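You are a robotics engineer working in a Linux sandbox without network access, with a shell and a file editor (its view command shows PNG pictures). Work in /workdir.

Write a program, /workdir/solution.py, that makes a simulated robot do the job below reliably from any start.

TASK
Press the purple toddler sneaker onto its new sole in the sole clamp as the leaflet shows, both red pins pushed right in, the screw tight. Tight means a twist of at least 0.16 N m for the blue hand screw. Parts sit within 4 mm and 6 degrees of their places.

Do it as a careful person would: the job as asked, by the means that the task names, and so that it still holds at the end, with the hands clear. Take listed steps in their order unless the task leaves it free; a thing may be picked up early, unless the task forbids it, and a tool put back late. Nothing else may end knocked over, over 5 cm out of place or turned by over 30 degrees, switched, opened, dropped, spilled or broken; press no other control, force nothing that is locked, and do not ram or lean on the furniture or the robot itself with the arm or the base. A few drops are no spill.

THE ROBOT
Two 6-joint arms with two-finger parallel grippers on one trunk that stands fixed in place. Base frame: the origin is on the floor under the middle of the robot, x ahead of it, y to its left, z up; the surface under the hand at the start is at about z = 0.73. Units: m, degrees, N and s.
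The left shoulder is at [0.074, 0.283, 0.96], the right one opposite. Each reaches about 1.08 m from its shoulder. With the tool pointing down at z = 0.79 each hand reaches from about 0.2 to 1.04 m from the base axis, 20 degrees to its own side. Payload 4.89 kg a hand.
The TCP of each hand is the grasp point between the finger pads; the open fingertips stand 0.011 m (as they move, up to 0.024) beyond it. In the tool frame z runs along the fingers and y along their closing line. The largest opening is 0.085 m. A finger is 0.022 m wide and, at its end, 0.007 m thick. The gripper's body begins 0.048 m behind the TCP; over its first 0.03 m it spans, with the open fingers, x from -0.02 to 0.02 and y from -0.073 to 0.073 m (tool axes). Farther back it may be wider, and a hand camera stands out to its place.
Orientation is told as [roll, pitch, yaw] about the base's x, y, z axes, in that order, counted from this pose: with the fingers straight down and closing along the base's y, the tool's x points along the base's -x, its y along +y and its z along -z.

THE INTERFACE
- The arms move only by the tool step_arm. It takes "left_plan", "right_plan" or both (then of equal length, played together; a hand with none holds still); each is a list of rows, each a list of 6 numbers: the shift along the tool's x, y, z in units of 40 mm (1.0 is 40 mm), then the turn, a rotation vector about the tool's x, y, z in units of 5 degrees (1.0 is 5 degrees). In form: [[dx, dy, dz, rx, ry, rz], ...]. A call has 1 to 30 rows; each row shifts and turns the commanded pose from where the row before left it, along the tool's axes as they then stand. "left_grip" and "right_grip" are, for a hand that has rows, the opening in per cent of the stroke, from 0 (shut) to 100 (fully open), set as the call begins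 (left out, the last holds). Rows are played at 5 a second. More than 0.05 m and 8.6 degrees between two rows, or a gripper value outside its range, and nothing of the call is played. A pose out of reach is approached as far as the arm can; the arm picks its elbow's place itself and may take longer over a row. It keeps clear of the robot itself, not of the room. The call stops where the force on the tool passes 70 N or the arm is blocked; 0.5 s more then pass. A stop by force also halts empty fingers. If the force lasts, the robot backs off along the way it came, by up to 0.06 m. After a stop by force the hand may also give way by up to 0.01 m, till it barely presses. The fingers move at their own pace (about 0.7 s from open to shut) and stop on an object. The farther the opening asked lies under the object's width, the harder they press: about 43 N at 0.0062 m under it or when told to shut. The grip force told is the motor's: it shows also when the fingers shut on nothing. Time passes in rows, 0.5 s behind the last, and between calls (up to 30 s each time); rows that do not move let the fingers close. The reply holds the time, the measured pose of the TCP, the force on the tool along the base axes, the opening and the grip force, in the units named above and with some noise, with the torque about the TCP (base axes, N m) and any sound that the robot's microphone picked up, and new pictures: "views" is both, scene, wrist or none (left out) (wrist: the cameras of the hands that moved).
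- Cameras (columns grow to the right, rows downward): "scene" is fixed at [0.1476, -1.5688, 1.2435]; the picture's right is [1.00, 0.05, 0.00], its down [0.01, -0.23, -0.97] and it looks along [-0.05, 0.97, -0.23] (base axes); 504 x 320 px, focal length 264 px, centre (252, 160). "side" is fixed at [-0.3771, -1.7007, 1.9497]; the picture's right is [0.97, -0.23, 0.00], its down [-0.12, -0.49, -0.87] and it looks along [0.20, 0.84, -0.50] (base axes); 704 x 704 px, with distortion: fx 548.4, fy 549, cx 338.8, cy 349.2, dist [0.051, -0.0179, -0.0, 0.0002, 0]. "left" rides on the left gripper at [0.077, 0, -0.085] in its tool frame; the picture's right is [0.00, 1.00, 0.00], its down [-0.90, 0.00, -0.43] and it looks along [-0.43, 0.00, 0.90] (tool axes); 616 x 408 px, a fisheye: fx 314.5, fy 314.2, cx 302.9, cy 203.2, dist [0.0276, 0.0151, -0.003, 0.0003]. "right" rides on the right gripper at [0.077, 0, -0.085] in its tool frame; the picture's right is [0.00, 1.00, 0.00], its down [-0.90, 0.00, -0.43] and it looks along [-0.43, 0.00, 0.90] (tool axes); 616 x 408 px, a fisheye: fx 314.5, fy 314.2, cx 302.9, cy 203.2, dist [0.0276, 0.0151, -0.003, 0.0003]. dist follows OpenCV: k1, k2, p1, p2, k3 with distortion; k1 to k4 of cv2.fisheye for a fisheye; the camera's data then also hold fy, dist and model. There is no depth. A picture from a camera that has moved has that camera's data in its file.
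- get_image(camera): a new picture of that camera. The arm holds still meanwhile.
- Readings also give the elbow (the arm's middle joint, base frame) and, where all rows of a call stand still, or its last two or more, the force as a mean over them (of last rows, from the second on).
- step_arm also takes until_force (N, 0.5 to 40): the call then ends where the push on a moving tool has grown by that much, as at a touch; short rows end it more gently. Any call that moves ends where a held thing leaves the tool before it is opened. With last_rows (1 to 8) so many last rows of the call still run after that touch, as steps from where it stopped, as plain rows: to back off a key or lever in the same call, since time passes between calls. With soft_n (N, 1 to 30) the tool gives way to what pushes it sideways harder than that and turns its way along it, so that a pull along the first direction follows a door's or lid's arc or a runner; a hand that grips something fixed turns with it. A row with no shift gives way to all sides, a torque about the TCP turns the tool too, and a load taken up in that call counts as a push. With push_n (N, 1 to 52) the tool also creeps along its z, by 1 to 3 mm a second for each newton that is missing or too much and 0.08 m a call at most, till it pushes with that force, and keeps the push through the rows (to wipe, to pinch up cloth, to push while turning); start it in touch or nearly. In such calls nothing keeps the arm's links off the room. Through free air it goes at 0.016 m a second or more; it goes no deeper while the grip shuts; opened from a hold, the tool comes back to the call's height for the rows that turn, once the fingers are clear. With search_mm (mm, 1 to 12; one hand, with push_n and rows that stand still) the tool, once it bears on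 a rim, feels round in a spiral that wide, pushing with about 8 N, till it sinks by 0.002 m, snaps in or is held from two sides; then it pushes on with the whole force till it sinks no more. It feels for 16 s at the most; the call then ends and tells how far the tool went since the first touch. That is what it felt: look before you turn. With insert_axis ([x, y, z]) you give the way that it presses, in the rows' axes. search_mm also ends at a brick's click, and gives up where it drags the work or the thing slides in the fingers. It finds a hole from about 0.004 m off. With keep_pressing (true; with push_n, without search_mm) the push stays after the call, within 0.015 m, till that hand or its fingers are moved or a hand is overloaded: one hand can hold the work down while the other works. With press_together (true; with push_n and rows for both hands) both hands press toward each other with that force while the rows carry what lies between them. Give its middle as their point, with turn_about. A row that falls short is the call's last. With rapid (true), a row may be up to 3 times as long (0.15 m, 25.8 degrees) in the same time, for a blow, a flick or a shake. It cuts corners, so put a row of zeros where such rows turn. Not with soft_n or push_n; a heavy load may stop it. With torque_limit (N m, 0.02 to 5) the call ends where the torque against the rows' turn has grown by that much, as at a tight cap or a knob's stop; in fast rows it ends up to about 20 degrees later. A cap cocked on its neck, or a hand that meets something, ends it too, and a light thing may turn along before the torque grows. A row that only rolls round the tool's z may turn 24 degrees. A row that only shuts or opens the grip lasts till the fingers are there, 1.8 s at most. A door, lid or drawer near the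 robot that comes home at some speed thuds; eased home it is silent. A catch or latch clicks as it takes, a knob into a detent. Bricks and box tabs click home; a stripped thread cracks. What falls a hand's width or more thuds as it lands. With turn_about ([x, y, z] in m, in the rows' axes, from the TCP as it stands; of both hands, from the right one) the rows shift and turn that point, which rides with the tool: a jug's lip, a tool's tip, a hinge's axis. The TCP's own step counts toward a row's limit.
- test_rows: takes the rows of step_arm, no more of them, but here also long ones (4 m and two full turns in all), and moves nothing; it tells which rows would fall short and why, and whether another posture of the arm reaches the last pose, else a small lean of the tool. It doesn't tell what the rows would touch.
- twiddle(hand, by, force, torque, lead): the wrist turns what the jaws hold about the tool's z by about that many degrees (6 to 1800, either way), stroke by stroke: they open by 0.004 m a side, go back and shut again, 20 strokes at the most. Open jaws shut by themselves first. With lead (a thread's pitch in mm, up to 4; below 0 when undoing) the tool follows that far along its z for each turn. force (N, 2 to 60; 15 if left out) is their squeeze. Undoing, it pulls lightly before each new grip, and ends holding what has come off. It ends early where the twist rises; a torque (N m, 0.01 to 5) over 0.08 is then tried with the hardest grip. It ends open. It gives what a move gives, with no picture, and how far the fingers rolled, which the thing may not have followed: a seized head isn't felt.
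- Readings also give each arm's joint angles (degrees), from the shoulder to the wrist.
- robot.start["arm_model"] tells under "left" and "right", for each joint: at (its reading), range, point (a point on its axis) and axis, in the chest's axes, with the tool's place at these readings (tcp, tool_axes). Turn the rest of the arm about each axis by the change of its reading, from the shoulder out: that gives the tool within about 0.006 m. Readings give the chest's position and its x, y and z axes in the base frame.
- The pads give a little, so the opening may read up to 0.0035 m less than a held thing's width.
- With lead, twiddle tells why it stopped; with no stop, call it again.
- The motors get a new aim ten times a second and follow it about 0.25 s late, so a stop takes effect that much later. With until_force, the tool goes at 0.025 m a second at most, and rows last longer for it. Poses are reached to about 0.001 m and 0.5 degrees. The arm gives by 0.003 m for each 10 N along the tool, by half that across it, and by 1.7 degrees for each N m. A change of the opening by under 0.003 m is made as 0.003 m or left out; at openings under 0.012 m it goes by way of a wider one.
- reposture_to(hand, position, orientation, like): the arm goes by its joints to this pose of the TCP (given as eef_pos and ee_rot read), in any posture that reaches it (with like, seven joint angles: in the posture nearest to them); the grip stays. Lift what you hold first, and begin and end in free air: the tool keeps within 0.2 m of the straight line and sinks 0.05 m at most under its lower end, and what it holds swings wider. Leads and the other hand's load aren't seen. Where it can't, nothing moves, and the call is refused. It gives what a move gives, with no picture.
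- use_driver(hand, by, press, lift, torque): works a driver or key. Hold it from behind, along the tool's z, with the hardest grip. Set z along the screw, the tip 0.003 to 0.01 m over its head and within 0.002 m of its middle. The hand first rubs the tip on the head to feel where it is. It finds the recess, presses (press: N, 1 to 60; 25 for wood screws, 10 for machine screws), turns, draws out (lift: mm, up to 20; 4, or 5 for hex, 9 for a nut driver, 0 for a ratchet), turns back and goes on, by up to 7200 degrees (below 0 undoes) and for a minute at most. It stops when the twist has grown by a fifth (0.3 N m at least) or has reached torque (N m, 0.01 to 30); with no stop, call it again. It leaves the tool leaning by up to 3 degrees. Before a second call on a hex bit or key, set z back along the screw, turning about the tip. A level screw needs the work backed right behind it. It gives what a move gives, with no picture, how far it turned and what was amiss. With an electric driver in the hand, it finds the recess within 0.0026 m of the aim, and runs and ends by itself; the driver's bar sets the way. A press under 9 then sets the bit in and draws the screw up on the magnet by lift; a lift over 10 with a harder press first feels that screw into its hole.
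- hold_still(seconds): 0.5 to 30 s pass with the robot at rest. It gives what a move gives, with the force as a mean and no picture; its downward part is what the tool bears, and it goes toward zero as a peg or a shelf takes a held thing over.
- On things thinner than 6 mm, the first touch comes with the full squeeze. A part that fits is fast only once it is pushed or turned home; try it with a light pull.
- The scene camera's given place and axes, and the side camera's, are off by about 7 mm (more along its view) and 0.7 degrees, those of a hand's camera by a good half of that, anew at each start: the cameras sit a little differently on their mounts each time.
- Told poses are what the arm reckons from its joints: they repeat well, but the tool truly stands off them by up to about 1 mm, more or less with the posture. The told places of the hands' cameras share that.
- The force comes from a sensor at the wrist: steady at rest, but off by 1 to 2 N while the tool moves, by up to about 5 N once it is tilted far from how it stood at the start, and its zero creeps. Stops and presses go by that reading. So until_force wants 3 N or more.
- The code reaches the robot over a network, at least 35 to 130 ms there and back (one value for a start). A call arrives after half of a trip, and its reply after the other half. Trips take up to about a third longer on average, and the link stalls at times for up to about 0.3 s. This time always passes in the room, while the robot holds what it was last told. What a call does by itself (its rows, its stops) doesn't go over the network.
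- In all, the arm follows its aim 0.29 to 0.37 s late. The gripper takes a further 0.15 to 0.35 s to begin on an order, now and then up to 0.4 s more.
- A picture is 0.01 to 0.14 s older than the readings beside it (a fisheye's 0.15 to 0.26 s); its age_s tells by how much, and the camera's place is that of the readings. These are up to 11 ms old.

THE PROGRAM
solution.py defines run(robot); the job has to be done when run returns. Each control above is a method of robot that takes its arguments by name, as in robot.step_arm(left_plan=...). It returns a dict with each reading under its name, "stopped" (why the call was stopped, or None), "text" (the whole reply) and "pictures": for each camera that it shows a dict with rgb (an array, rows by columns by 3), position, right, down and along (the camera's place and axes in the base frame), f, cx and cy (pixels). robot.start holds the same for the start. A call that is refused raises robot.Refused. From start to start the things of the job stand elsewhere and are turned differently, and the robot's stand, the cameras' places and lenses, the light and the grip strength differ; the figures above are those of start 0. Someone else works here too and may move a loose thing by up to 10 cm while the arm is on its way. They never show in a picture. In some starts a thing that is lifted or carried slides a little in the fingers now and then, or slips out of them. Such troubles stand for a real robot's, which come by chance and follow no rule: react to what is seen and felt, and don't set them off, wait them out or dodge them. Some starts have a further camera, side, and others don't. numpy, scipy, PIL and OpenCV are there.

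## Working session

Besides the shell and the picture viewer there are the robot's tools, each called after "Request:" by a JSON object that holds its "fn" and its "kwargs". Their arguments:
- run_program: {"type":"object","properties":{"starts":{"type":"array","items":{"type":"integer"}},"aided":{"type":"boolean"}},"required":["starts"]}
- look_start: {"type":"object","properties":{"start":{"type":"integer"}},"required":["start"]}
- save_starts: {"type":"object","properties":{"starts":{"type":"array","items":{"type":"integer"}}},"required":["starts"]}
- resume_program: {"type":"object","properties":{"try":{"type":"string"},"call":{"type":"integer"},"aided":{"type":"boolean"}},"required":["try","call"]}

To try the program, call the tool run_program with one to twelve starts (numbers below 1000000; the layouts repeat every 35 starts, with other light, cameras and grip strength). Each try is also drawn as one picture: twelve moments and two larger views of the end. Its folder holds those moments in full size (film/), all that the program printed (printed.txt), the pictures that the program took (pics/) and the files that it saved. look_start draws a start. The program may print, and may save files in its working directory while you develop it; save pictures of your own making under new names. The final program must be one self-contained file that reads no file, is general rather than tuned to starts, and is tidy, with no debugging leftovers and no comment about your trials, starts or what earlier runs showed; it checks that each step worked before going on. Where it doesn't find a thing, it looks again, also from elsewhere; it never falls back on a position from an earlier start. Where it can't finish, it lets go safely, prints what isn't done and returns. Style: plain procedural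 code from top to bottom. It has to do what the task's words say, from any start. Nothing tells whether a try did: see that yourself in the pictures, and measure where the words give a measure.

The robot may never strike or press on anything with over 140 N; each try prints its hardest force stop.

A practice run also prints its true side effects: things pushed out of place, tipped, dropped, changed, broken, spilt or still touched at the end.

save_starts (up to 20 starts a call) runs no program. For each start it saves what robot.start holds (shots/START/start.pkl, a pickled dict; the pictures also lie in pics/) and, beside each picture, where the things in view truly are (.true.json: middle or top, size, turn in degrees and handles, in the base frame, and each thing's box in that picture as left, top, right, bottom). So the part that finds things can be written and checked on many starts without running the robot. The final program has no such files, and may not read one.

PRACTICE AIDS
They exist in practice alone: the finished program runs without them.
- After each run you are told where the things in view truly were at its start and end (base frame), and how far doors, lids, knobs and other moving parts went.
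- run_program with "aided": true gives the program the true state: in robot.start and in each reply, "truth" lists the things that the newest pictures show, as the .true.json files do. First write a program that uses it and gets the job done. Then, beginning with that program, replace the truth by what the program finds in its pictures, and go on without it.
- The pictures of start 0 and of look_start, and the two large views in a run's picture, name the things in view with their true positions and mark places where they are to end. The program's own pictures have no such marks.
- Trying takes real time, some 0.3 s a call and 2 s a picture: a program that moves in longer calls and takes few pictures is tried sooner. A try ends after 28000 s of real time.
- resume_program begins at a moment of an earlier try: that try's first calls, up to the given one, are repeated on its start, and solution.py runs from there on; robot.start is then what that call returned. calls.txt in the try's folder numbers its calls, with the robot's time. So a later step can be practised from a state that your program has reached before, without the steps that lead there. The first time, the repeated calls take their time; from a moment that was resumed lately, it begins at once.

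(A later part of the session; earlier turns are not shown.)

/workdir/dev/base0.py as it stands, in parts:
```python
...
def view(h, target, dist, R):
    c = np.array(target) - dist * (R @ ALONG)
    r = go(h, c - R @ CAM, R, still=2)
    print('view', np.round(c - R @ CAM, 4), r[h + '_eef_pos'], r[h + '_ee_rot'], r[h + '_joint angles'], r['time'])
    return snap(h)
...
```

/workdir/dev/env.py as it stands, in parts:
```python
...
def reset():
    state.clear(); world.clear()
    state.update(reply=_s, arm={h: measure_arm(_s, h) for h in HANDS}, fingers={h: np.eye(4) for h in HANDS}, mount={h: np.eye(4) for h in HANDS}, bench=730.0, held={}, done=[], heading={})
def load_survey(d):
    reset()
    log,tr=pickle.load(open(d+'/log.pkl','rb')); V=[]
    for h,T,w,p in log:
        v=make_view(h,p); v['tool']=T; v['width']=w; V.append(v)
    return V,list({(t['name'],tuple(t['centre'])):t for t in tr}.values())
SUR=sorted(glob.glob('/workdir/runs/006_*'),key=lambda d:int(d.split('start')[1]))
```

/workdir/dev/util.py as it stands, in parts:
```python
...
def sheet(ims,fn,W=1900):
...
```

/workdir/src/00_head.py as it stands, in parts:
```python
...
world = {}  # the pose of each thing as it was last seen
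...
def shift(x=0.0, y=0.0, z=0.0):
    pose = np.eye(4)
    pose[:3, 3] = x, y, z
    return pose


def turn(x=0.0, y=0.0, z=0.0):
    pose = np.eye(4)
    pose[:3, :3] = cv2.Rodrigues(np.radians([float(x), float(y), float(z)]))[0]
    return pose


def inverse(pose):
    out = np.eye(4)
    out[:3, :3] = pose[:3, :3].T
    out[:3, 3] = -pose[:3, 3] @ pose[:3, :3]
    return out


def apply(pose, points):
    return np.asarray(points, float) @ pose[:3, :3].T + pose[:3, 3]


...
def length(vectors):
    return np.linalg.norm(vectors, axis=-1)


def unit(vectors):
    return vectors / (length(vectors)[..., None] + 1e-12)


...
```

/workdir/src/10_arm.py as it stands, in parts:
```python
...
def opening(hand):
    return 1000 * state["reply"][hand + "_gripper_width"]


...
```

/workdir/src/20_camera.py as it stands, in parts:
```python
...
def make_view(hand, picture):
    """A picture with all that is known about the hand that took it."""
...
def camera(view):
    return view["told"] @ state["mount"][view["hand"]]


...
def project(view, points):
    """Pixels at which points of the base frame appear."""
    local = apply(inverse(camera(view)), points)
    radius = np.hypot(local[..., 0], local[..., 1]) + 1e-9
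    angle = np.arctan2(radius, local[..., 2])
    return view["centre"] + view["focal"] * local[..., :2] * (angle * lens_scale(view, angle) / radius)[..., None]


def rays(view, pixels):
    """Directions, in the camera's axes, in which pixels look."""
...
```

```bash
cd /workdir && cat src/20_camera.py dev/env.py dev/m.py dev/util.py mont.py
```

```text
# ---------------------------------------------------------------- the hand cameras

MOUNT = np.array([77.0, 0.0, -85.0])


def make_view(hand, picture):
    """A picture with all that is known about the hand that took it."""
    told = shift(*1000 * np.array(picture["position"]))
    told[:3, :3] = Rotation.from_matrix(np.array([picture[k] for k in ("right", "down", "along")]).T).as_matrix()
    return {"hand": hand, "told": told, "tool": tool_now(hand), "width": opening(hand), "rgb": picture["rgb"],
            "focal": np.array([picture["f"], picture.get("fy", picture["f"])]),
            "centre": np.array([picture["cx"], picture["cy"]]), "dist": np.array(picture["dist"])[:4]}


def camera(view):
    return view["told"] @ state["mount"][view["hand"]]


def lens_scale(view, angle):
    return np.polyval([*view["dist"][::-1], 1.0], angle * angle)


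def project(view, points):
    """Pixels at which points of the base frame appear."""
    local = apply(inverse(camera(view)), points)
    radius = np.hypot(local[..., 0], local[..., 1]) + 1e-9
    angle = np.arctan2(radius, local[..., 2])
    return view["centre"] + view["focal"] * local[..., :2] * (angle * lens_scale(view, angle) / radius)[..., None]


def rays(view, pixels):
    """Directions, in the camera's axes, in which pixels look."""
    flat = (pixels - view["centre"]) / view["focal"]
    angle = radius = length(flat)
    for _ in range(8):
        angle = radius / lens_scale(view, angle)
    return np.concatenate([unit(flat) * np.sin(angle)[..., None], np.cos(angle)[..., None]], axis=-1)


def sample(image, pixels):
    """The image at a two-dimensional array of pixels; zero outside it."""
    return cv2.remap(image, pixels.astype(np.float32), None, cv2.INTER_LINEAR)


def match_features(views):
    """Pairs of rays that seem to meet: the indices of the two views and a direction in each."""
    finder, matcher = cv2.SIFT_create(nfeatures=1500, contrastThreshold=0.01), cv2.BFMatcher()
    found, pairs = [], []
    for view in views:
        free = cv2.erode(free_pixels(view), np.ones((15, 15), np.uint8))
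        points, looks = finder.detectAndCompute(cv2.cvtColor(view["rgb"], cv2.COLOR_RGB2GRAY), free)
        found.append((rays(view, np.array([point.pt for point in points]).reshape(-1, 2) - 0.25), looks))
    for i, j in itertools.combinations(range(len(views)), 2):
        if min(len(found[i][0]), len(found[j][0])) > 1:
            pairs += [(i, j, found[i][0][best.queryIdx], found[j][0][best.trainIdx])
                      for best, other in matcher.knnMatch(found[i][1], found[j][1], k=2)
                      if best.distance < 0.75 * other.distance]
    return [np.array(column) for column in zip(*pairs)]


def cross_rays(cameras, pairs):
    """By how many pixels each pair of rays misses, and where they come nearest."""
    first, second = cameras[pairs[0]], cameras[pairs[1]]
    a, b = np.einsum("nij,nj->ni", first[:, :3, :3], pairs[2]), np.einsum("nij,nj->ni", second[:, :3, :3], pairs[3])
    base, normal = second[:, :3, 3] - first[:, :3, 3], np.cross(a, b)
    miss = 300 * (normal * base).sum(1) / (np.hypot(length(np.cross(base, a)), length(np.cross(base, b))) + 1e-9)
    depth = (np.cross(base, b) * normal).sum(1) / ((normal * normal).sum(1) + 1e-12)
    return miss, first[:, :3, 3] + a * depth[:, None]


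def mounted(errors, views):
    for hand, error in zip(HANDS, errors.reshape(2, 6)):
        state["mount"][hand] = shift(*error[:3]) @ turn(*error[3:] / 5)
    return np.array([camera(view) for view in views])


def calibrate(views):
    """Finds how the cameras sit on their mounts, and the height of the bench, from what several views share."""
    pairs, errors = match_features(views), np.zeros(12)
    for limit in (20, 6, 1.5):
        miss, points = cross_rays(mounted(errors, views), pairs)
        good = (abs(miss) < limit) & (abs(points[:, 2] - state["bench"] - 100) < 170)
        if good.sum() < 100:
            raise Setback("the cameras could not be calibrated")
        kept = [column[good] for column in pairs]
        errors = least_squares(lambda e: np.r_[cross_rays(mounted(e, views), kept)[0], e / 20], errors,
                               loss="cauchy", f_scale=limit / 4).x
    heights = cross_rays(mounted(errors, views), kept)[1][:, 2]
    for band in (12, 5, 2.5, 1.5, 1.5):
        state["bench"] = float(np.median(heights[abs(heights - state["bench"]) < band]))
    return errors, good.sum(), (abs(heights - state["bench"]) < band).sum()


import glob, pickle, sys, time
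for _f in sorted(glob.glob('/workdir/src/*.py')): exec(compile(open(_f).read(), _f, 'exec'))
from util import sheet
np.set_printoptions(precision=2, suppress=True, linewidth=170)
_s=pickle.load(open('/workdir/shots/0/start.pkl','rb'))
def reset():
    state.clear(); world.clear()
    state.update(reply=_s, arm={h: measure_arm(_s, h) for h in HANDS}, fingers={h: np.eye(4) for h in HANDS}, mount={h: np.eye(4) for h in HANDS}, bench=730.0, held={}, done=[], heading={})
def load_survey(d):
    reset()
    log,tr=pickle.load(open(d+'/log.pkl','rb')); V=[]
    for h,T,w,p in log:
        v=make_view(h,p); v['tool']=T; v['width']=w; V.append(v)
    return V,list({(t['name'],tuple(t['centre'])):t for t in tr}.values())
SUR=sorted(glob.glob('/workdir/runs/006_*'),key=lambda d:int(d.split('start')[1]))
import pickle
SURVEY = [(700, 270, 250, 0, -12), (780, 60, 250, 0, 8), (800, 280, 240, 80, 0), (950, 280, 240, 0, 22),
          (820, 230, 240, -80, 0), (940, 280, 230, -150, 22), (700, 200, 200, -150, 0)]
def run(robot):
    state.update(robot=robot, reply=robot.start, arm={h: measure_arm(robot.start, h) for h in HANDS}, fingers={h: np.eye(4) for h in HANDS})
    log=[(h, tool_now(h), opening(h), robot.start['pictures'][h]) for h in HANDS]; tr=list(robot.start.get('truth',[]))
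    def go(h,T):
        q=joints_for(h,T)
        if q is None: print('unreachable',T); return
        play(h, swing(h,[joints_now(h),q],35), rest=1)
        e=apart(tool_now(h),T)
        if e[0]>3 or state['reply']['stopped']: print(e,state['reply']['text'])
    for h in HANDS: go(h,pointing_down(560,SIDE[h]*420,1020))
    for h in HANDS:
        for x,y,z,yaw,lean in SURVEY:
            go(h,pointing_down(x,SIDE[h]*y,730+z,-SIDE[h]*yaw,lean))
            r=robot.get_image(camera=h); tr+=r.get('truth',[])
            log.append((h,tool_now(h),opening(h),r['pictures'][h]))
        if h=='left': go(h,pointing_down(560,SIDE[h]*420,1020))
    pickle.dump((log,tr),open('log.pkl','wb'))
import numpy as np, cv2, json, pickle, glob
from scipy.spatial.transform import Rotation as Rot
def loadpic(f):
    j=json.load(open(f[:-4]+'.json')); j={k:(np.array(v) if isinstance(v,list) else v) for k,v in j.items()}
    j['rgb']=cv2.imread(f)[:,:,::-1].copy(); return j
def camR(p): return np.array([p['right'],p['down'],p['along']]).T
def proj(p,X):
    c=(np.asarray(X)-p['position'])@camR(p)
    r=np.hypot(c[...,0],c[...,1])+1e-12; t=np.arctan2(r,c[...,2]); k=p['dist']
    d=t*(1+k[0]*t**2+k[1]*t**4+k[2]*t**6+k[3]*t**8)/r
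    return np.stack([p['cx']+p['f']*d*c[...,0],p['cy']+p['fy']*d*c[...,1]],-1)
def ortho(p,z,x0,x1,y0,y1,res):
    xs=np.arange(x1,x0,-res); ys=np.arange(y1,y0,-res)
    X,Y=np.meshgrid(xs,ys,indexing='ij'); uv=proj(p,np.stack([X,Y,X*0+z],-1)).astype(np.float32)
    return cv2.remap(p['rgb'],uv[...,0],uv[...,1],cv2.INTER_CUBIC)
def truth(i):
    seen={}
    for f in glob.glob(f'/workdir/shots/{i}/pics/*.true.json'):
        for t in json.load(open(f))['things']:
            seen[(t['name'],tuple(t.get('centre',[])))]=t
    return list(seen.values())
def rays_cam(p,uv):
    uv=np.asarray(uv,float); x=(uv[...,0]-p['cx'])/p['f']; y=(uv[...,1]-p['cy'])/p['fy']; d=np.hypot(x,y)+1e-12; t=d.copy(); k=p['dist']
    for _ in range(8): t=d/(1+k[0]*t**2+k[1]*t**4+k[2]*t**6+k[3]*t**8)
    return np.stack([np.sin(t)*x/d,np.sin(t)*y/d,np.cos(t)],-1)
def rays(p,uv): return rays_cam(p,uv)@camR(p).T
def fixed(p,e):
    q=dict(p); R=camR(p); u,_,vt=np.linalg.svd(R); R=u@vt; q['position']=p['position']+R@e[:3]; R=R@Rot.from_rotvec(e[3:6]).as_matrix()
    q['right'],q['down'],q['along']=R.T; return q
def onplane(p,uv,z):
    d=rays(p,uv); return p['position']+d*((z-p['position'][2])/d[...,2])[...,None]
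def tri(obs):
    A=np.zeros((3,3)); b=np.zeros(3)
    for p,uv in obs:
        d=rays(p,uv); M=np.eye(3)-np.outer(d,d); A+=M; b+=M@p['position']
    X=np.linalg.solve(A,b); return X,[np.linalg.norm(proj(p,X)-uv).round(1) for p,uv in obs]
def planeview(p,o,ex,ey,w,h,res,grid=0.01):
    a=np.arange(-w/2,w/2+1e-9,res); b=np.arange(h/2,-h/2-1e-9,-res); A,B=np.meshgrid(a,b)
    uv=proj(p,np.array(o)+A[...,None]*np.array(ex,float)+B[...,None]*np.array(ey,float)).astype(np.float32)
    im=cv2.remap(p['rgb'],uv[...,0],uv[...,1],cv2.INTER_CUBIC)[:,:,::-1].copy()
    im=(255*(im/255.)**0.6).astype(np.uint8)
    if grid:
        for x in np.arange(-int(w/2/grid),int(w/2/grid)+1)*grid:
            cv2.putText(im,'%d'%round(x*1000),(int((x+w/2)/res)-10,im.shape[0]-3),0,0.35,(0,255,255),1)
            for y in np.arange(-int(h/2/grid),int(h/2/grid)+1)*grid:
                cv2.circle(im,(round((x+w/2)/res),round((h/2-y)/res)),1,(0,0,255) if abs(x*y)<1e-9 else (0,255,0),-1)
    return im
def axes(yaw):
    a=np.radians(yaw); return np.array([np.cos(a),np.sin(a),0]),np.array([-np.sin(a),np.cos(a),0])
def sheet(ims,fn,W=1900):
    rows=[[]];w=0
    for i in ims:
        if w+i.shape[1]>W and rows[-1]: rows.append([]); w=0
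        rows[-1].append(i); w+=i.shape[1]
    W=max(sum(i.shape[1] for i in r) for r in rows)
    out=[]
    for r in rows:
        M=np.zeros((max(i.shape[0] for i in r),W,3),np.uint8); x=0
        for i in r: M[:i.shape[0],x:x+i.shape[1]]=i if i.ndim==3 else i[...,None]; x+=i.shape[1]
        out.append(M)
    cv2.imwrite(fn,np.vstack(out))
import sys, cv2, numpy as np
# usage: mont.py out cols scale files...
out, cols, sc = sys.argv[1], int(sys.argv[2]), float(sys.argv[3])
ims=[]
for f in sys.argv[4:]:
    im=cv2.imread(f); im=cv2.resize(im,None,fx=sc,fy=sc,interpolation=cv2.INTER_CUBIC if sc>1 else cv2.INTER_AREA)
    cv2.putText(im,f[-34:],(2,12),0,0.42,(0,255,255),1); ims.append(im)
h=max(i.shape[0] for i in ims); w=max(i.shape[1] for i in ims)
rows=(len(ims)+cols-1)//cols
M=np.zeros((rows*h,cols*w,3),np.uint8)
for k,i in enumerate(ims): M[k//cols*h:k//cols*h+i.shape[0],k%cols*w:k%cols*w+i.shape[1]]=i
cv2.imwrite(out,M)
```

View /workdir/start0/pics/000_side.png

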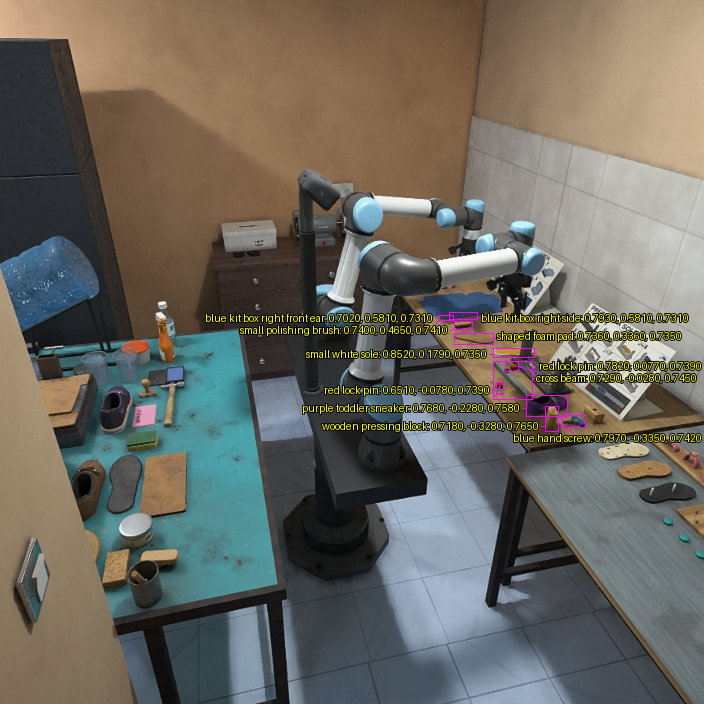

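```bash
cd /workdir/dev && cat > /tmp/a.py <<'E'
exec(open('env.py').read())
V,tr=load_survey(SUR[0])
sheet([v['rgb'][:,:,::-1] for v in V[2:14]],'../v/a.png',1900)
for t in tr: print({k:v for k,v in t.items() if k!='box'})
E
PYTHONPATH=. python /tmp/a.py
```

```text
Traceback (most recent call last):
  File "/tmp/a.py", line 1, in <module>
    exec(open('env.py').read())
    ~~~~^^^^^^^^^^^^^^^^^^^^^^^
  File "<string>", line 2, in <module>
  File "/workdir/src/00_head.py", line 7, in <module>
    import cv2
ModuleNotFoundError: No module named 'cv2'
```

View /workdir/v/a.png

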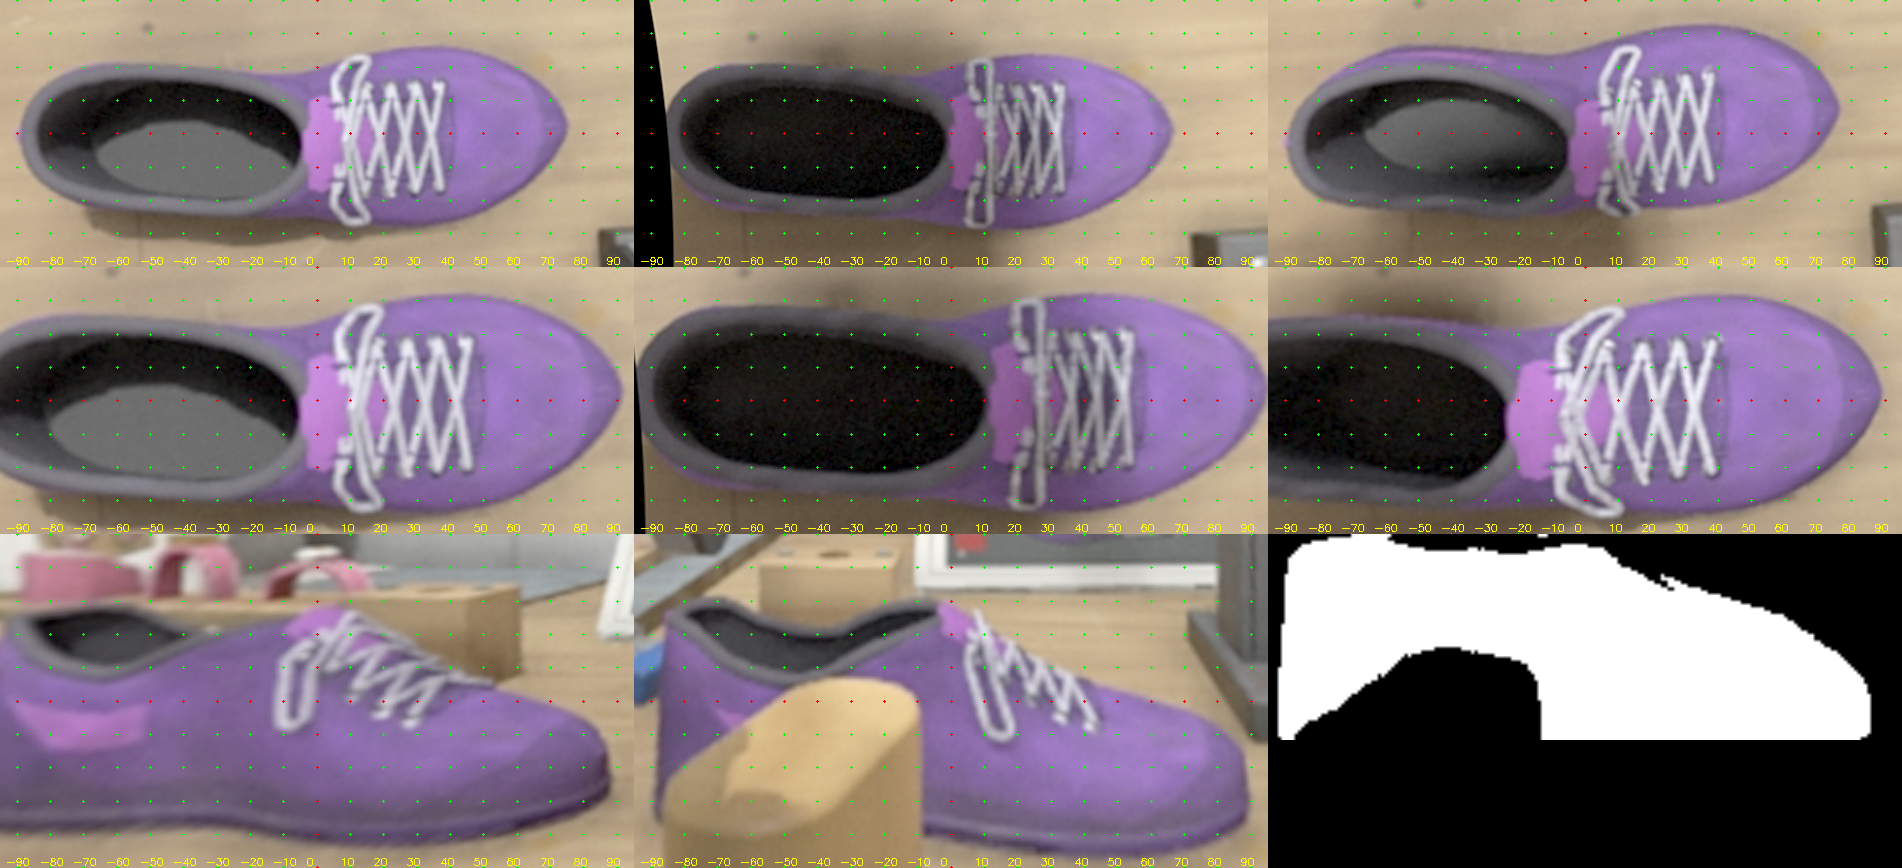

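```bash
cd /workdir/dev && sed -i 's/^import glob, pickle, sys, time/import glob, pickle, sys, time; sys.path.insert(0,"\/workdir\/dev")/' env.py && python /tmp/a.py | cut -c1-260
```

```text
{'name': 'shaped foam pad', 'centre': [0.736, 0.336, 0.735], 'size': [0.178, 0.067, 0.01], 'yaw': -34.0, 'tilt': 0, 'foot_top_z': [0.73, 0.74]}
{'name': 'small white sole', 'centre': [0.852, 0.179, 0.735], 'size': [0.178, 0.067, 0.01], 'yaw': -10.0, 'tilt': 0, 'foot_top_z': [0.73, 0.74]}
{'name': 'purple toddler sneaker', 'centre': [0.768, -0.228, 0.758], 'size': [0.176, 0.064, 0.057], 'yaw': 8.0, 'tilt': 0, 'foot_top_z': [0.73, 0.787]}
{'name': 'wooden pressing block', 'centre': [0.718, -0.328, 0.765], 'size': [0.052, 0.027, 0.07], 'yaw': -111.0, 'tilt': 0, 'foot_top_z': [0.73, 0.8]}
{'name': 'cross beam', 'centre': [0.729, -0.028, 0.745], 'size': [0.262, 0.025, 0.031], 'yaw': -89.0, 'tilt': 0, 'foot_top_z': [0.73, 0.761]}
{'name': 'red lock pin', 'centre': [0.782, 0.077, 0.739], 'size': [0.028, 0.065, 0.018], 'yaw': 10.0, 'tilt': 0, 'foot_top_z': [0.73, 0.748]}
{'name': 'red lock pin', 'centre': [0.651, -0.078, 0.739], 'size': [0.028, 0.065, 0.018], 'yaw': 152.0, 'tilt': 0, 'foot_top_z': [0.73, 0.748]}
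{'name': 'blue hand screw', 'centre': [0.797, -0.335, 0.742], 'size': [0.056, 0.022, 0.073], 'yaw': 92.0, 'tilt': 97, 'foot_top_z': [0.727, 0.757]}
{'name': 'small polishing brush', 'centre': [0.74, 0.465, 0.741], 'size': [0.086, 0.03, 0.022], 'yaw': 0.0, 'tilt': 0, 'foot_top_z': [0.73, 0.752]}
{'name': 'blue kit box right front ear', 'centre': [0.702, 0.581, 0.731], 'handles': [[0.679, 0.585, 0.731]], 'moves': 'turns', 'axis': [0.0, 1.0, 0.0], 'pivot': [0.73, 0.58, 0.731], 'now': -0.0, 'shut_open': [90.0, 0.0]}
{'name': 'blue kit box right side', 'centre': [0.793, 0.581, 0.731], 'moves': 'turns', 'axis': [-1.0, 0.0, 0.0], 'pivot': [0.793, 0.603, 0.731], 'now': 0.0, 'shut_open': [90.0, 0.0]}
{'name': 'blue kit box right back ear', 'centre': [0.882, 0.581, 0.731], 'handles': [[0.901, 0.585, 0.731]], 'moves': 'turns', 'axis': [0.0, -1.0, 0.0], 'pivot': [0.857, 0.58, 0.731], 'now': 0.0, 'shut_open': [90.0, 0.0]}
{'name': 'left cream footbed', 'centre': [0.875, -0.51, 0.734], 'size': [0.174, 0.07, 0.009], 'yaw': 0.0, 'tilt': 0, 'foot_top_z': [0.73, 0.739]}
{'name': 'press leaflet', 'centre': [1.059, -0.143, 0.863], 'size': [0.42, 0.193, 0.265], 'yaw': -86.0, 'tilt': 0, 'foot_top_z': [0.73, 0.995]}
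{'name': 'blue kit box right lid wing', 'centre': [0.969, 0.591, 0.731], 'handles': [[0.98, 0.579, 0.731]], 'moves': 'turns', 'axis': [-1.0, 0.0, 0.0], 'pivot': [0.967, 0.608, 0.731], 'now': 0.0, 'shut_open': [90.0, 0.0]}
{'name': 'blue kit box inner wall', 'centre': [0.653, 0.7, 0.731], 'handles': [[0.639, 0.7, 0.731]], 'moves': 'turns', 'axis': [0.0, 1.0, 0.0], 'pivot': [0.675, 0.7, 0.731], 'now': 0.0, 'shut_open': [90.0, 0.0]}
{'name': 'blue kit box wall top', 'centre': [0.678, 0.7, 0.731], 'moves': 'turns', 'axis': [0.0, 1.0, 0.0], 'pivot': [0.682, 0.7, 0.731], 'now': -0.0, 'shut_open': [90.0, 0.0]}
{'name': 'blue kit box front wall', 'centre': [0.704, 0.7, 0.731], 'moves': 'turns', 'axis': [0.0, 1.0, 0.0], 'pivot': [0.727, 0.7, 0.731], 'now': -0.0, 'shut_open': [90.0, 0.0]}
{'name': 'pink flower strap', 'centre': [1.035, -0.525, 0.755], 'size': [0.021, 0.061, 0.041], 'yaw': 0.0, 'tilt': 0, 'foot_top_z': [0.735, 0.776]}
{'name': 'left cork midsole', 'centre': [0.875, -0.608, 0.736], 'size': [0.174, 0.07, 0.013], 'yaw': 0.0, 'tilt': 0, 'foot_top_z': [0.73, 0.743]}
{'name': 'pink buckle strap', 'centre': [1.035, -0.615, 0.76], 'size': [0.019, 0.046, 0.052], 'yaw': 0.0, 'tilt': 0, 'foot_top_z': [0.734, 0.786]}
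```

View /workdir/v/a.png

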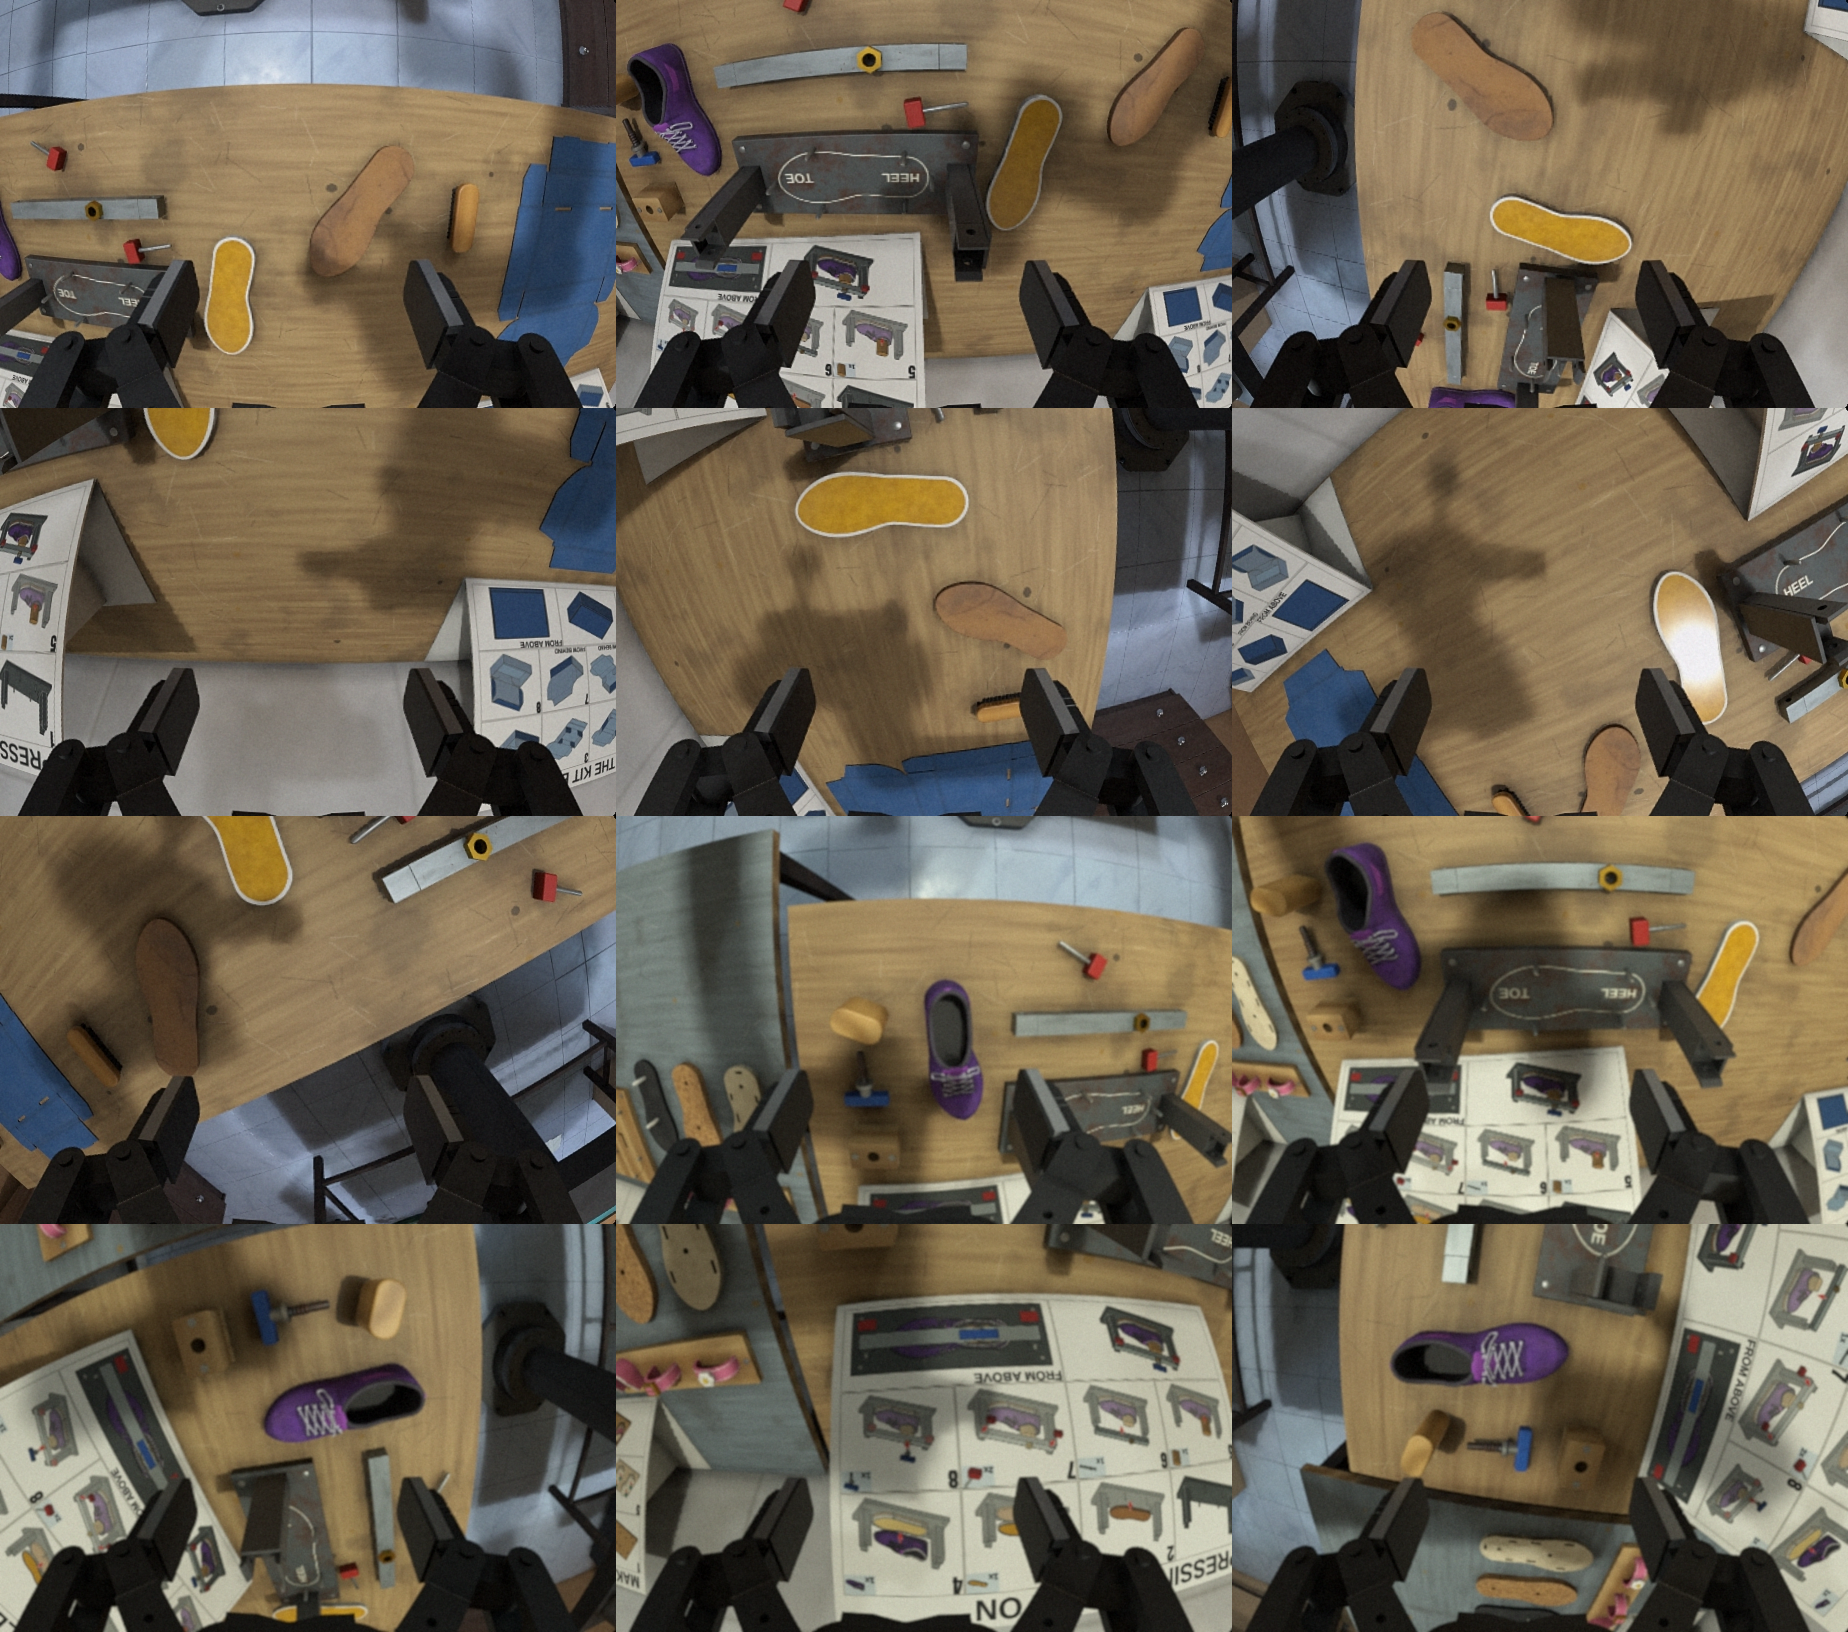

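```bash
cd /workdir && cat > src/05_shapes.py <<'E'
# ---------------------------------------------------------------- the shapes of things

def loft(rings, colour="", hollow=False):
    """A closed body through rings of points: its triangles, and points along its edges and on its skin.

    A hollow body is a mark on another one: it has edges but hides nothing.
    """
    rings = np.array(rings, float)
    grid = np.concatenate([0 * rings[:1] + rings[0].mean(0), rings, 0 * rings[:1] + rings[-1].mean(0)])
    a, b, c, d = grid[:-1], np.roll(grid, -1, 1)[:-1], np.roll(grid, -1, 1)[1:], grid[1:]
    area = np.cross(c - a, d - b) / 2
    normal = unit(area) * np.sign((area * a).sum())
    start, end, one, other = (np.concatenate([around, along]).reshape(-1, 3) for around, along in (
        (a[1:], a[1:-1]), (b[1:], d[1:-1]), (normal[:-1], np.roll(normal, 1, 1)[1:-1]), (normal[1:], normal[1:-1])))
    gone = np.r_[0, np.cumsum(length(end - start))]
    share, edge = np.modf(np.interp(np.arange(0.7, gone[-1], 1.5), gone, np.arange(len(gone))))
    edge = edge.astype(int)
    covered = np.cumsum(length(area))
    face = np.searchsorted(covered, np.arange(0, 0 if hollow else covered[-1], max(12, covered[-1] / 6000)))
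    s, t = np.random.default_rng(0).random((2, len(face), 1))
    a, b, c, d, normal = (part.reshape(-1, 3) for part in (a, b, c, d, normal))
    triangles = np.concatenate([np.stack([a, b, c], 1), np.stack([a, c, d], 1)])
    solid = (length(np.cross(triangles[:, 1] - triangles[:, 0], triangles[:, 2] - triangles[:, 0])) > 0.01) & (not hollow)
    return {"triangles": triangles[solid], "edge": start[edge] + share[:, None] * (end - start)[edge],
            "along": unit(end - start)[edge], "sides": np.stack([one, other], 1)[edge],
            "skin": (1 - t) * (a[face] + s * (b - a)[face]) + t * (d[face] + s * (c - d)[face]),
            "normal": normal[face], "colour": np.array([colour] * len(face), str)}


def prism(outline, low, high, colour="", pose=np.eye(4), hollow=False):
    return loft([apply(pose, [(x, y, z) for x, y in outline]) for z in (low, high)], colour, hollow)


def box(x, y, z, colour=""):
    return prism([(x[0], y[0]), (x[1], y[0]), (x[1], y[1]), (x[0], y[1])], *z, colour)


def circle(radius, x=0.0, y=0.0, count=16):
    angles = np.linspace(0, 2 * np.pi, count, endpoint=False)
    return np.c_[x + radius * np.cos(angles), y + radius * np.sin(angles)]


def turned(profile, colour="", pose=np.eye(4)):
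    return loft([apply(pose, [(x, y, z) for x, y in circle(radius, count=12)]) for z, radius in profile], colour)


def mark(outline, z, pose=np.eye(4)):
    return prism(outline, z, z + 0.02, pose=pose, hollow=True)


def joined(*bodies):
    shape = {key: np.concatenate([body[key] for body in bodies]) for key in bodies[0]}
    points = np.concatenate([shape["edge"], shape["skin"]])
    shape["cloud"] = points[np.unique(np.round(points / 4), axis=0, return_index=True)[1]]
    return shape


def footprint(inset=0.0):
    """The outline that pad and sole share, toe along x."""
    corners = np.array(FOOTPRINT + FOOTPRINT[:1])
    curve = CubicSpline(np.r_[0, np.cumsum(length(np.diff(corners, axis=0)))], corners, bc_type="periodic")
    steps = np.linspace(0, curve.x[-1], 72, endpoint=False)
    return curve(steps) + inset * unit(curve(steps, 1))[:, ::-1] * [1, -1]


def sneaker_section(x, middle, half, arch, top):
    angles = np.linspace(0, np.arcsin(min(top / arch, 0.99)), 7)
    side = [(half * np.cos(angle), arch * np.sin(angle)) for angle in angles]
    return [(x, middle + y, z) for y, z in side] + [(x, middle - y, z) for y, z in side[::-1]]


def clamp_post(end):
    x = (109.5 * end, 131.5 * end)
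    cheek = [(12, 124), (17.5, 124), (17.5, 146), (19.5, 151), (16, 153), (12, 146)]
    return [box(x, (-17.5, 17.5), (16, 124), "dark"), box((132 * end, 136 * end), (-17.5, 17.5), (16, 140), "dark"),
            *(prism([(y * side, z) for y, z in cheek], *x, "dark", turn(z=90) @ turn(x=90)) for side in (-1, 1)),
            *(mark(circle(3.75), 17.5, shift(120.6 * end, 0, 135.6) @ turn(x=90 * side)) for side in (-1, 1))]


FOOTPRINT = [(-89, 0), (-86, 12), (-78, 21), (-66, 25.5), (-50, 25.2), (-30, 23.5), (-12, 22.6), (0, 25), (18, 30.5),
             (40, 33.5), (60, 30.5), (78, 20), (88.7, 4), (82, -11), (70, -22), (55, -30), (36, -33), (15, -31),
             (-5, -27.6), (-25, -26.6), (-48, -26), (-66, -25.5), (-78, -21), (-86, -12)]
SNEAKER = [(-88, 0, 4, 30, 30), (-84, 0, 14.5, 57, 55), (-78, -1, 21, 70, 55), (-70, 0, 24.5, 80, 52),
           (-60, 0, 25, 88, 47), (-45, -1, 25, 95, 44), (-30, -1.5, 24.5, 90, 46), (-15, -2, 24.7, 75, 51),
           (0, -2.5, 27.3, 64, 56), (15, -1.7, 30.7, 54, 51), (30, -0.7, 32.7, 44, 44), (45, 0, 32.7, 37, 37),
           (60, 1, 29, 33, 33), (72, 2, 22.7, 30, 30), (80, 3.2, 16, 25, 25), (85, 3.8, 10, 20, 20), (88, 4, 2, 12, 12)]
PEGS = [(-63, 30), (-63, -29), (37, 38), (37, -37), (-93, 0), (93, 4)]
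STADIUM = [(x + 12.5 * np.sign(x), y) for x, y in circle(13.6, count=48)[1::2]]
SHAPES = {
    "clamp": joined(box((-140.5, 140.5), (-51.5, 51.5), (0, 16), "dark"), *clamp_post(1), *clamp_post(-1),
                    mark(footprint(1.25), 16.5), mark(footprint(-1.25), 16.5),
                    *(turned([(16, 2.5), (39, 2.5), (44, 1.2)], pose=shift(*peg)) for peg in PEGS)),
    "stand": joined(box((-30, 30), (-20, 20), (0, 43.5), "wood"), mark(circle(7.25), 43.5)),
    "leaflet": joined(prism([(-96, 0), (96, 0), (96, 265)], -210, 210, "white", turn(z=90) @ turn(x=90))),
    "pad": joined(prism(footprint(), 0, 10, "tan")),
    "sole": joined(prism(footprint(), 0, 10, "yellow"), mark(footprint(3), 10)),
    "sneaker": joined(loft([sneaker_section(*row) for row in SNEAKER], "purple")),
    "block": joined(prism(STADIUM, 0, 70, "wood")),
    "beam": joined(box((-130.75, 130.75), (-11.5, 11.5), (0, 22), "grey"),
                   prism(circle(12.6, count=6), 22, 31, pose=shift(-41) @ turn(z=30)), mark(circle(6, -41), 31),
                   *(mark(circle(3.75), 11.5, shift(120 * end, 0, 11) @ turn(x=90 * side))
                     for end in (-1, 1) for side in (-1, 1))),
    "pin": joined(box((-18, 0), (-14, 14), (-9, 9), "red"), turned([(0, 3), (42, 3), (47, 1.75)], pose=turn(y=90))),
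    "screw": joined(box((-8, 8), (-28, 28), (-7, 7), "blue"),
                    turned([(-66, 4.5), (-45, 4.5), (-45, 5.5), (-24, 5.5), (-24, 11), (-19, 11), (-19, 7.5), (-7, 7.5)])),
}


E
cat >> dev/env.py <<'E'
def load_q3():
    reset(); V=[]
    for i,p in enumerate(pickle.load(open('/workdir/dev/Q3.pkl','rb'))):
        h='right' if i<38 else 'left'
        v=make_view(h,p); C=shift(77,0,-85); C[:3,:3]=np.array([[0,1,0],[-.9026,0,-.4305],[-.4305,0,.9026]]).T
        v['tool']=v['told']@inverse(C); v['width']=85; V.append(v)
    return V
LYING=shift(z=8.8)@turn(y=-97)
def true_pose(kind,c,yaw,z=730):
    T=shift(1000*c[0],1000*c[1],z)@turn(z=yaw)
    if kind=='pin': return T@turn(z=90)@shift(-14.5,0,9)
    if kind=='screw': return T@turn(z=90)@shift(-29.3)@LYING
    return T
W3={'clamp':true_pose('',(.86,-.02),-90),'stand':true_pose('',(.89,-.325),-90),'pad':true_pose('',(0.744,0.345),-176),'sole':true_pose('',(0.885,0.213),170),
 'sneaker':true_pose('',(0.767,-0.262),86),'block':true_pose('',(0.656,-0.277),-164),'beam':true_pose('',(0.701,-0.034),-137),
 'first pin':true_pose('pin',(0.662,0.188),-140),'second pin':true_pose('pin',(0.662,-0.205),45),'screw':true_pose('screw',(0.854,-0.412),-169)}
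def crop(view,pts,size=460,gamma=0.6,dots=None,pad=12):
    """zoomed crop around 3D points with dots [(points,colour)]"""
    px=project(view,pts); lo=np.maximum(px.min(0)-pad,0); hi=np.minimum(px.max(0)+pad,[615,407])
    if (hi-lo).min()<20: return None
    s=size/(hi-lo).max(); M=np.array([[s,0,-lo[0]*s],[0,s,-lo[1]*s]])
    im=cv2.warpAffine(view['rgb'][:,:,::-1],M,tuple(((hi-lo)*s).astype(int).tolist()),flags=cv2.INTER_CUBIC)
    im=(255*(im/255.)**gamma).astype(np.uint8)
    for P,c in dots or []:
        for p in ((project(view,P) if P.shape[1]==3 else P)-lo)*s: cv2.circle(im,(int(p[0]*16),int(p[1]*16)),12,c,-1,cv2.LINE_AA,4)
    return im
E
cat > src/30_fit.py <<'E'
# ---------------------------------------------------------------- fitting shapes to pictures

def shape_of(name):
    return SHAPES[name.split()[-1]]


def finger_reach(width):
    """How far the fingertips stand beyond the TCP."""
    return np.sqrt(57.0 ** 2 - (width / 2 - 5) ** 2) - 32.6


def hand_boxes(width):
    """Boxes, as low and high corners in the tool's frame, that hold the hand at this opening."""
    tip, half = finger_reach(width), width / 2
    finger = np.array([[(-11, half, tip - 38), (11, half + 7.5, tip)],
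                       [(-11, half, tip - 45), (11, half + 14, tip - 6)],
                       [(-19, half, -70), (19, half + 32, tip - 38)]])
    body = np.array([[(-20, -66, -100), (20, 66, -48)], [(-32, -42, -100), (32, 42, -62)],
                     [(-57, -20, -130), (0, 20, -82)], [(64, -15, -118), (101, 15, -79)], [(0, -10, -130), (80, 10, -100)]])
    return np.concatenate([finger, np.sort(finger * [1, -1, 1], axis=1), body])


def behind_fingers(view, points):
    """Which of these points the hand hides from its own camera."""
    back = inverse(view["tool"])
    eye, boxes = apply(back, camera(view)[:3, 3]), hand_boxes(view["width"])[:8] + [[-1.5] * 3, [1.5] * 3]
    ends = (boxes - eye)[:, :, None] / (apply(back, points) - eye + 1e-9)
    enter, leave = ends.min(1).max(-1), ends.max(1).min(-1)
    return ((enter < leave) & (enter < 1) & (leave > 0)).any(0)


def free_pixels(view):
    rows, columns = view["rgb"].shape[:2]
    pixels = np.stack(np.meshgrid(np.arange(2, columns, 4), np.arange(2, rows, 4)), -1)
    hidden = behind_fingers(view, apply(camera(view), 500 * rays(view, pixels.reshape(-1, 2))))
    return cv2.resize(np.uint8(~hidden).reshape(pixels.shape[:2]), (columns, rows), interpolation=cv2.INTER_NEAREST)


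def in_sight(view, points, scene):
    """Which points lie in the picture, hidden neither by the hand nor by a thing of the scene."""
    pixels, eye = project(view, points), camera(view)[:3, 3]
    seen = ((pixels > 3) & (pixels < np.array(view["rgb"].shape[1::-1]) - 4)).all(1) & ~behind_fingers(view, points)
    sights = (points - eye - 1.5 * unit(points - eye)).astype(np.float32)
    for name, pose in scene.items():
        corners = apply(pose, shape_of(name)["triangles"]) - eye
        middle = (corners.min((0, 1)) + corners.max((0, 1))) / 2
        near = np.flatnonzero(seen & (length(np.cross(unit(sights), middle)) < length(corners - middle).max()))
        if len(near):
            walls = np.cross(np.roll(corners, -1, 1), np.roll(corners, -2, 1))
            walls /= (walls[:, 0] * corners[:, 0]).sum(1)[:, None, None] + 1e-9
            a, b, c = walls.transpose(1, 0, 2).astype(np.float32) @ sights[near].T
            seen[near] = ~((a > 0) & (b > 0) & (c > 0) & (a + b + c > 1)).any(0)
    return seen


def visible_edges(view, name, pose, most=300):
    """Points of the thing's outline and creases that the view shows, and the way each edge runs."""
    shape = shape_of(name)
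    sight = unit(apply(inverse(pose), camera(view)[:3, 3]) - shape["edge"])
    facing = np.einsum("nij,nj->ni", shape["sides"], sight) > 0
    crease = (shape["sides"][:, 0] * shape["sides"][:, 1]).sum(1) < 0.6
    across = length(np.cross(sight, shape["along"]))
    chosen = np.flatnonzero(facing.any(1) & (crease | ~facing.all(1)) & (across > np.arange(len(across)) * 0.618 % 1))
    chosen = chosen[np.unique(np.linspace(0, len(chosen) - 1, min(most, len(chosen))).astype(int))]
    lifted = apply(pose, shape["edge"][chosen] + 0.3 * unit(shape["sides"][chosen].sum(1)))
    chosen = chosen[in_sight(view, lifted, {**world, name: pose})]
    return apply(pose, shape["edge"][chosen]), shape["along"][chosen] @ pose[:3, :3].T


E
cd dev && cat > /tmp/a.py <<'E'
exec(open('env.py').read())
V=load_q3(); world.update(W3)
for k,s in SHAPES.items(): print(k,{a:len(b) for a,b in s.items() if a in('triangles','edge','skin','cloud')})
def show(name,n=8,size=620,part=None):
    P=apply(world[name],shape_of(name)['cloud'] if part is None else part); sc=[]
    for i,v in enumerate(V):
        s=in_sight(v,P[::5],{}); sc.append(s.mean()**2/length(camera(v)[:3,3]-P.mean(0)))
    ims=[]
    for i in np.argsort(sc)[::-1][:n]:
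        e,_=visible_edges(V[i],name,world[name],1200)
        im=crop(V[i],P,size,dots=[(e,(0,255,0))],gamma=0.5); cv2.putText(im,str(i),(3,14),0,0.5,(0,0,255)); ims.append(im)
    return ims
c=SHAPES['clamp']['cloud']
sheet(show('clamp',3)+show('clamp',8,450,c[(c[:,0]<-100)&(c[:,2]>95)]),'../v/a.png')
E
python /tmp/a.py
```

```text
clamp {'triangles': 608, 'edge': 6264, 'skin': 10636, 'cloud': 5558}
stand {'triangles': 16, 'edge': 444, 'skin': 1125, 'cloud': 682}
leaflet {'triangles': 12, 'edge': 1886, 'skin': 6000, 'cloud': 5752}
pad {'triangles': 288, 'edge': 1034, 'skin': 1859, 'cloud': 1017}
sole {'triangles': 288, 'edge': 1564, 'skin': 1859, 'cloud': 1162}
sneaker {'triangles': 476, 'edge': 3682, 'skin': 2714, 'cloud': 1944}
block {'triangles': 96, 'edge': 1300, 'skin': 997, 'cloud': 634}
beam {'triangles': 40, 'edge': 1128, 'skin': 2172, 'cloud': 1329}
pin {'triangles': 88, 'edge': 580, 'skin': 297, 'cloud': 179}
screw {'triangles': 208, 'edge': 1017, 'skin': 563, 'cloud': 399}
```

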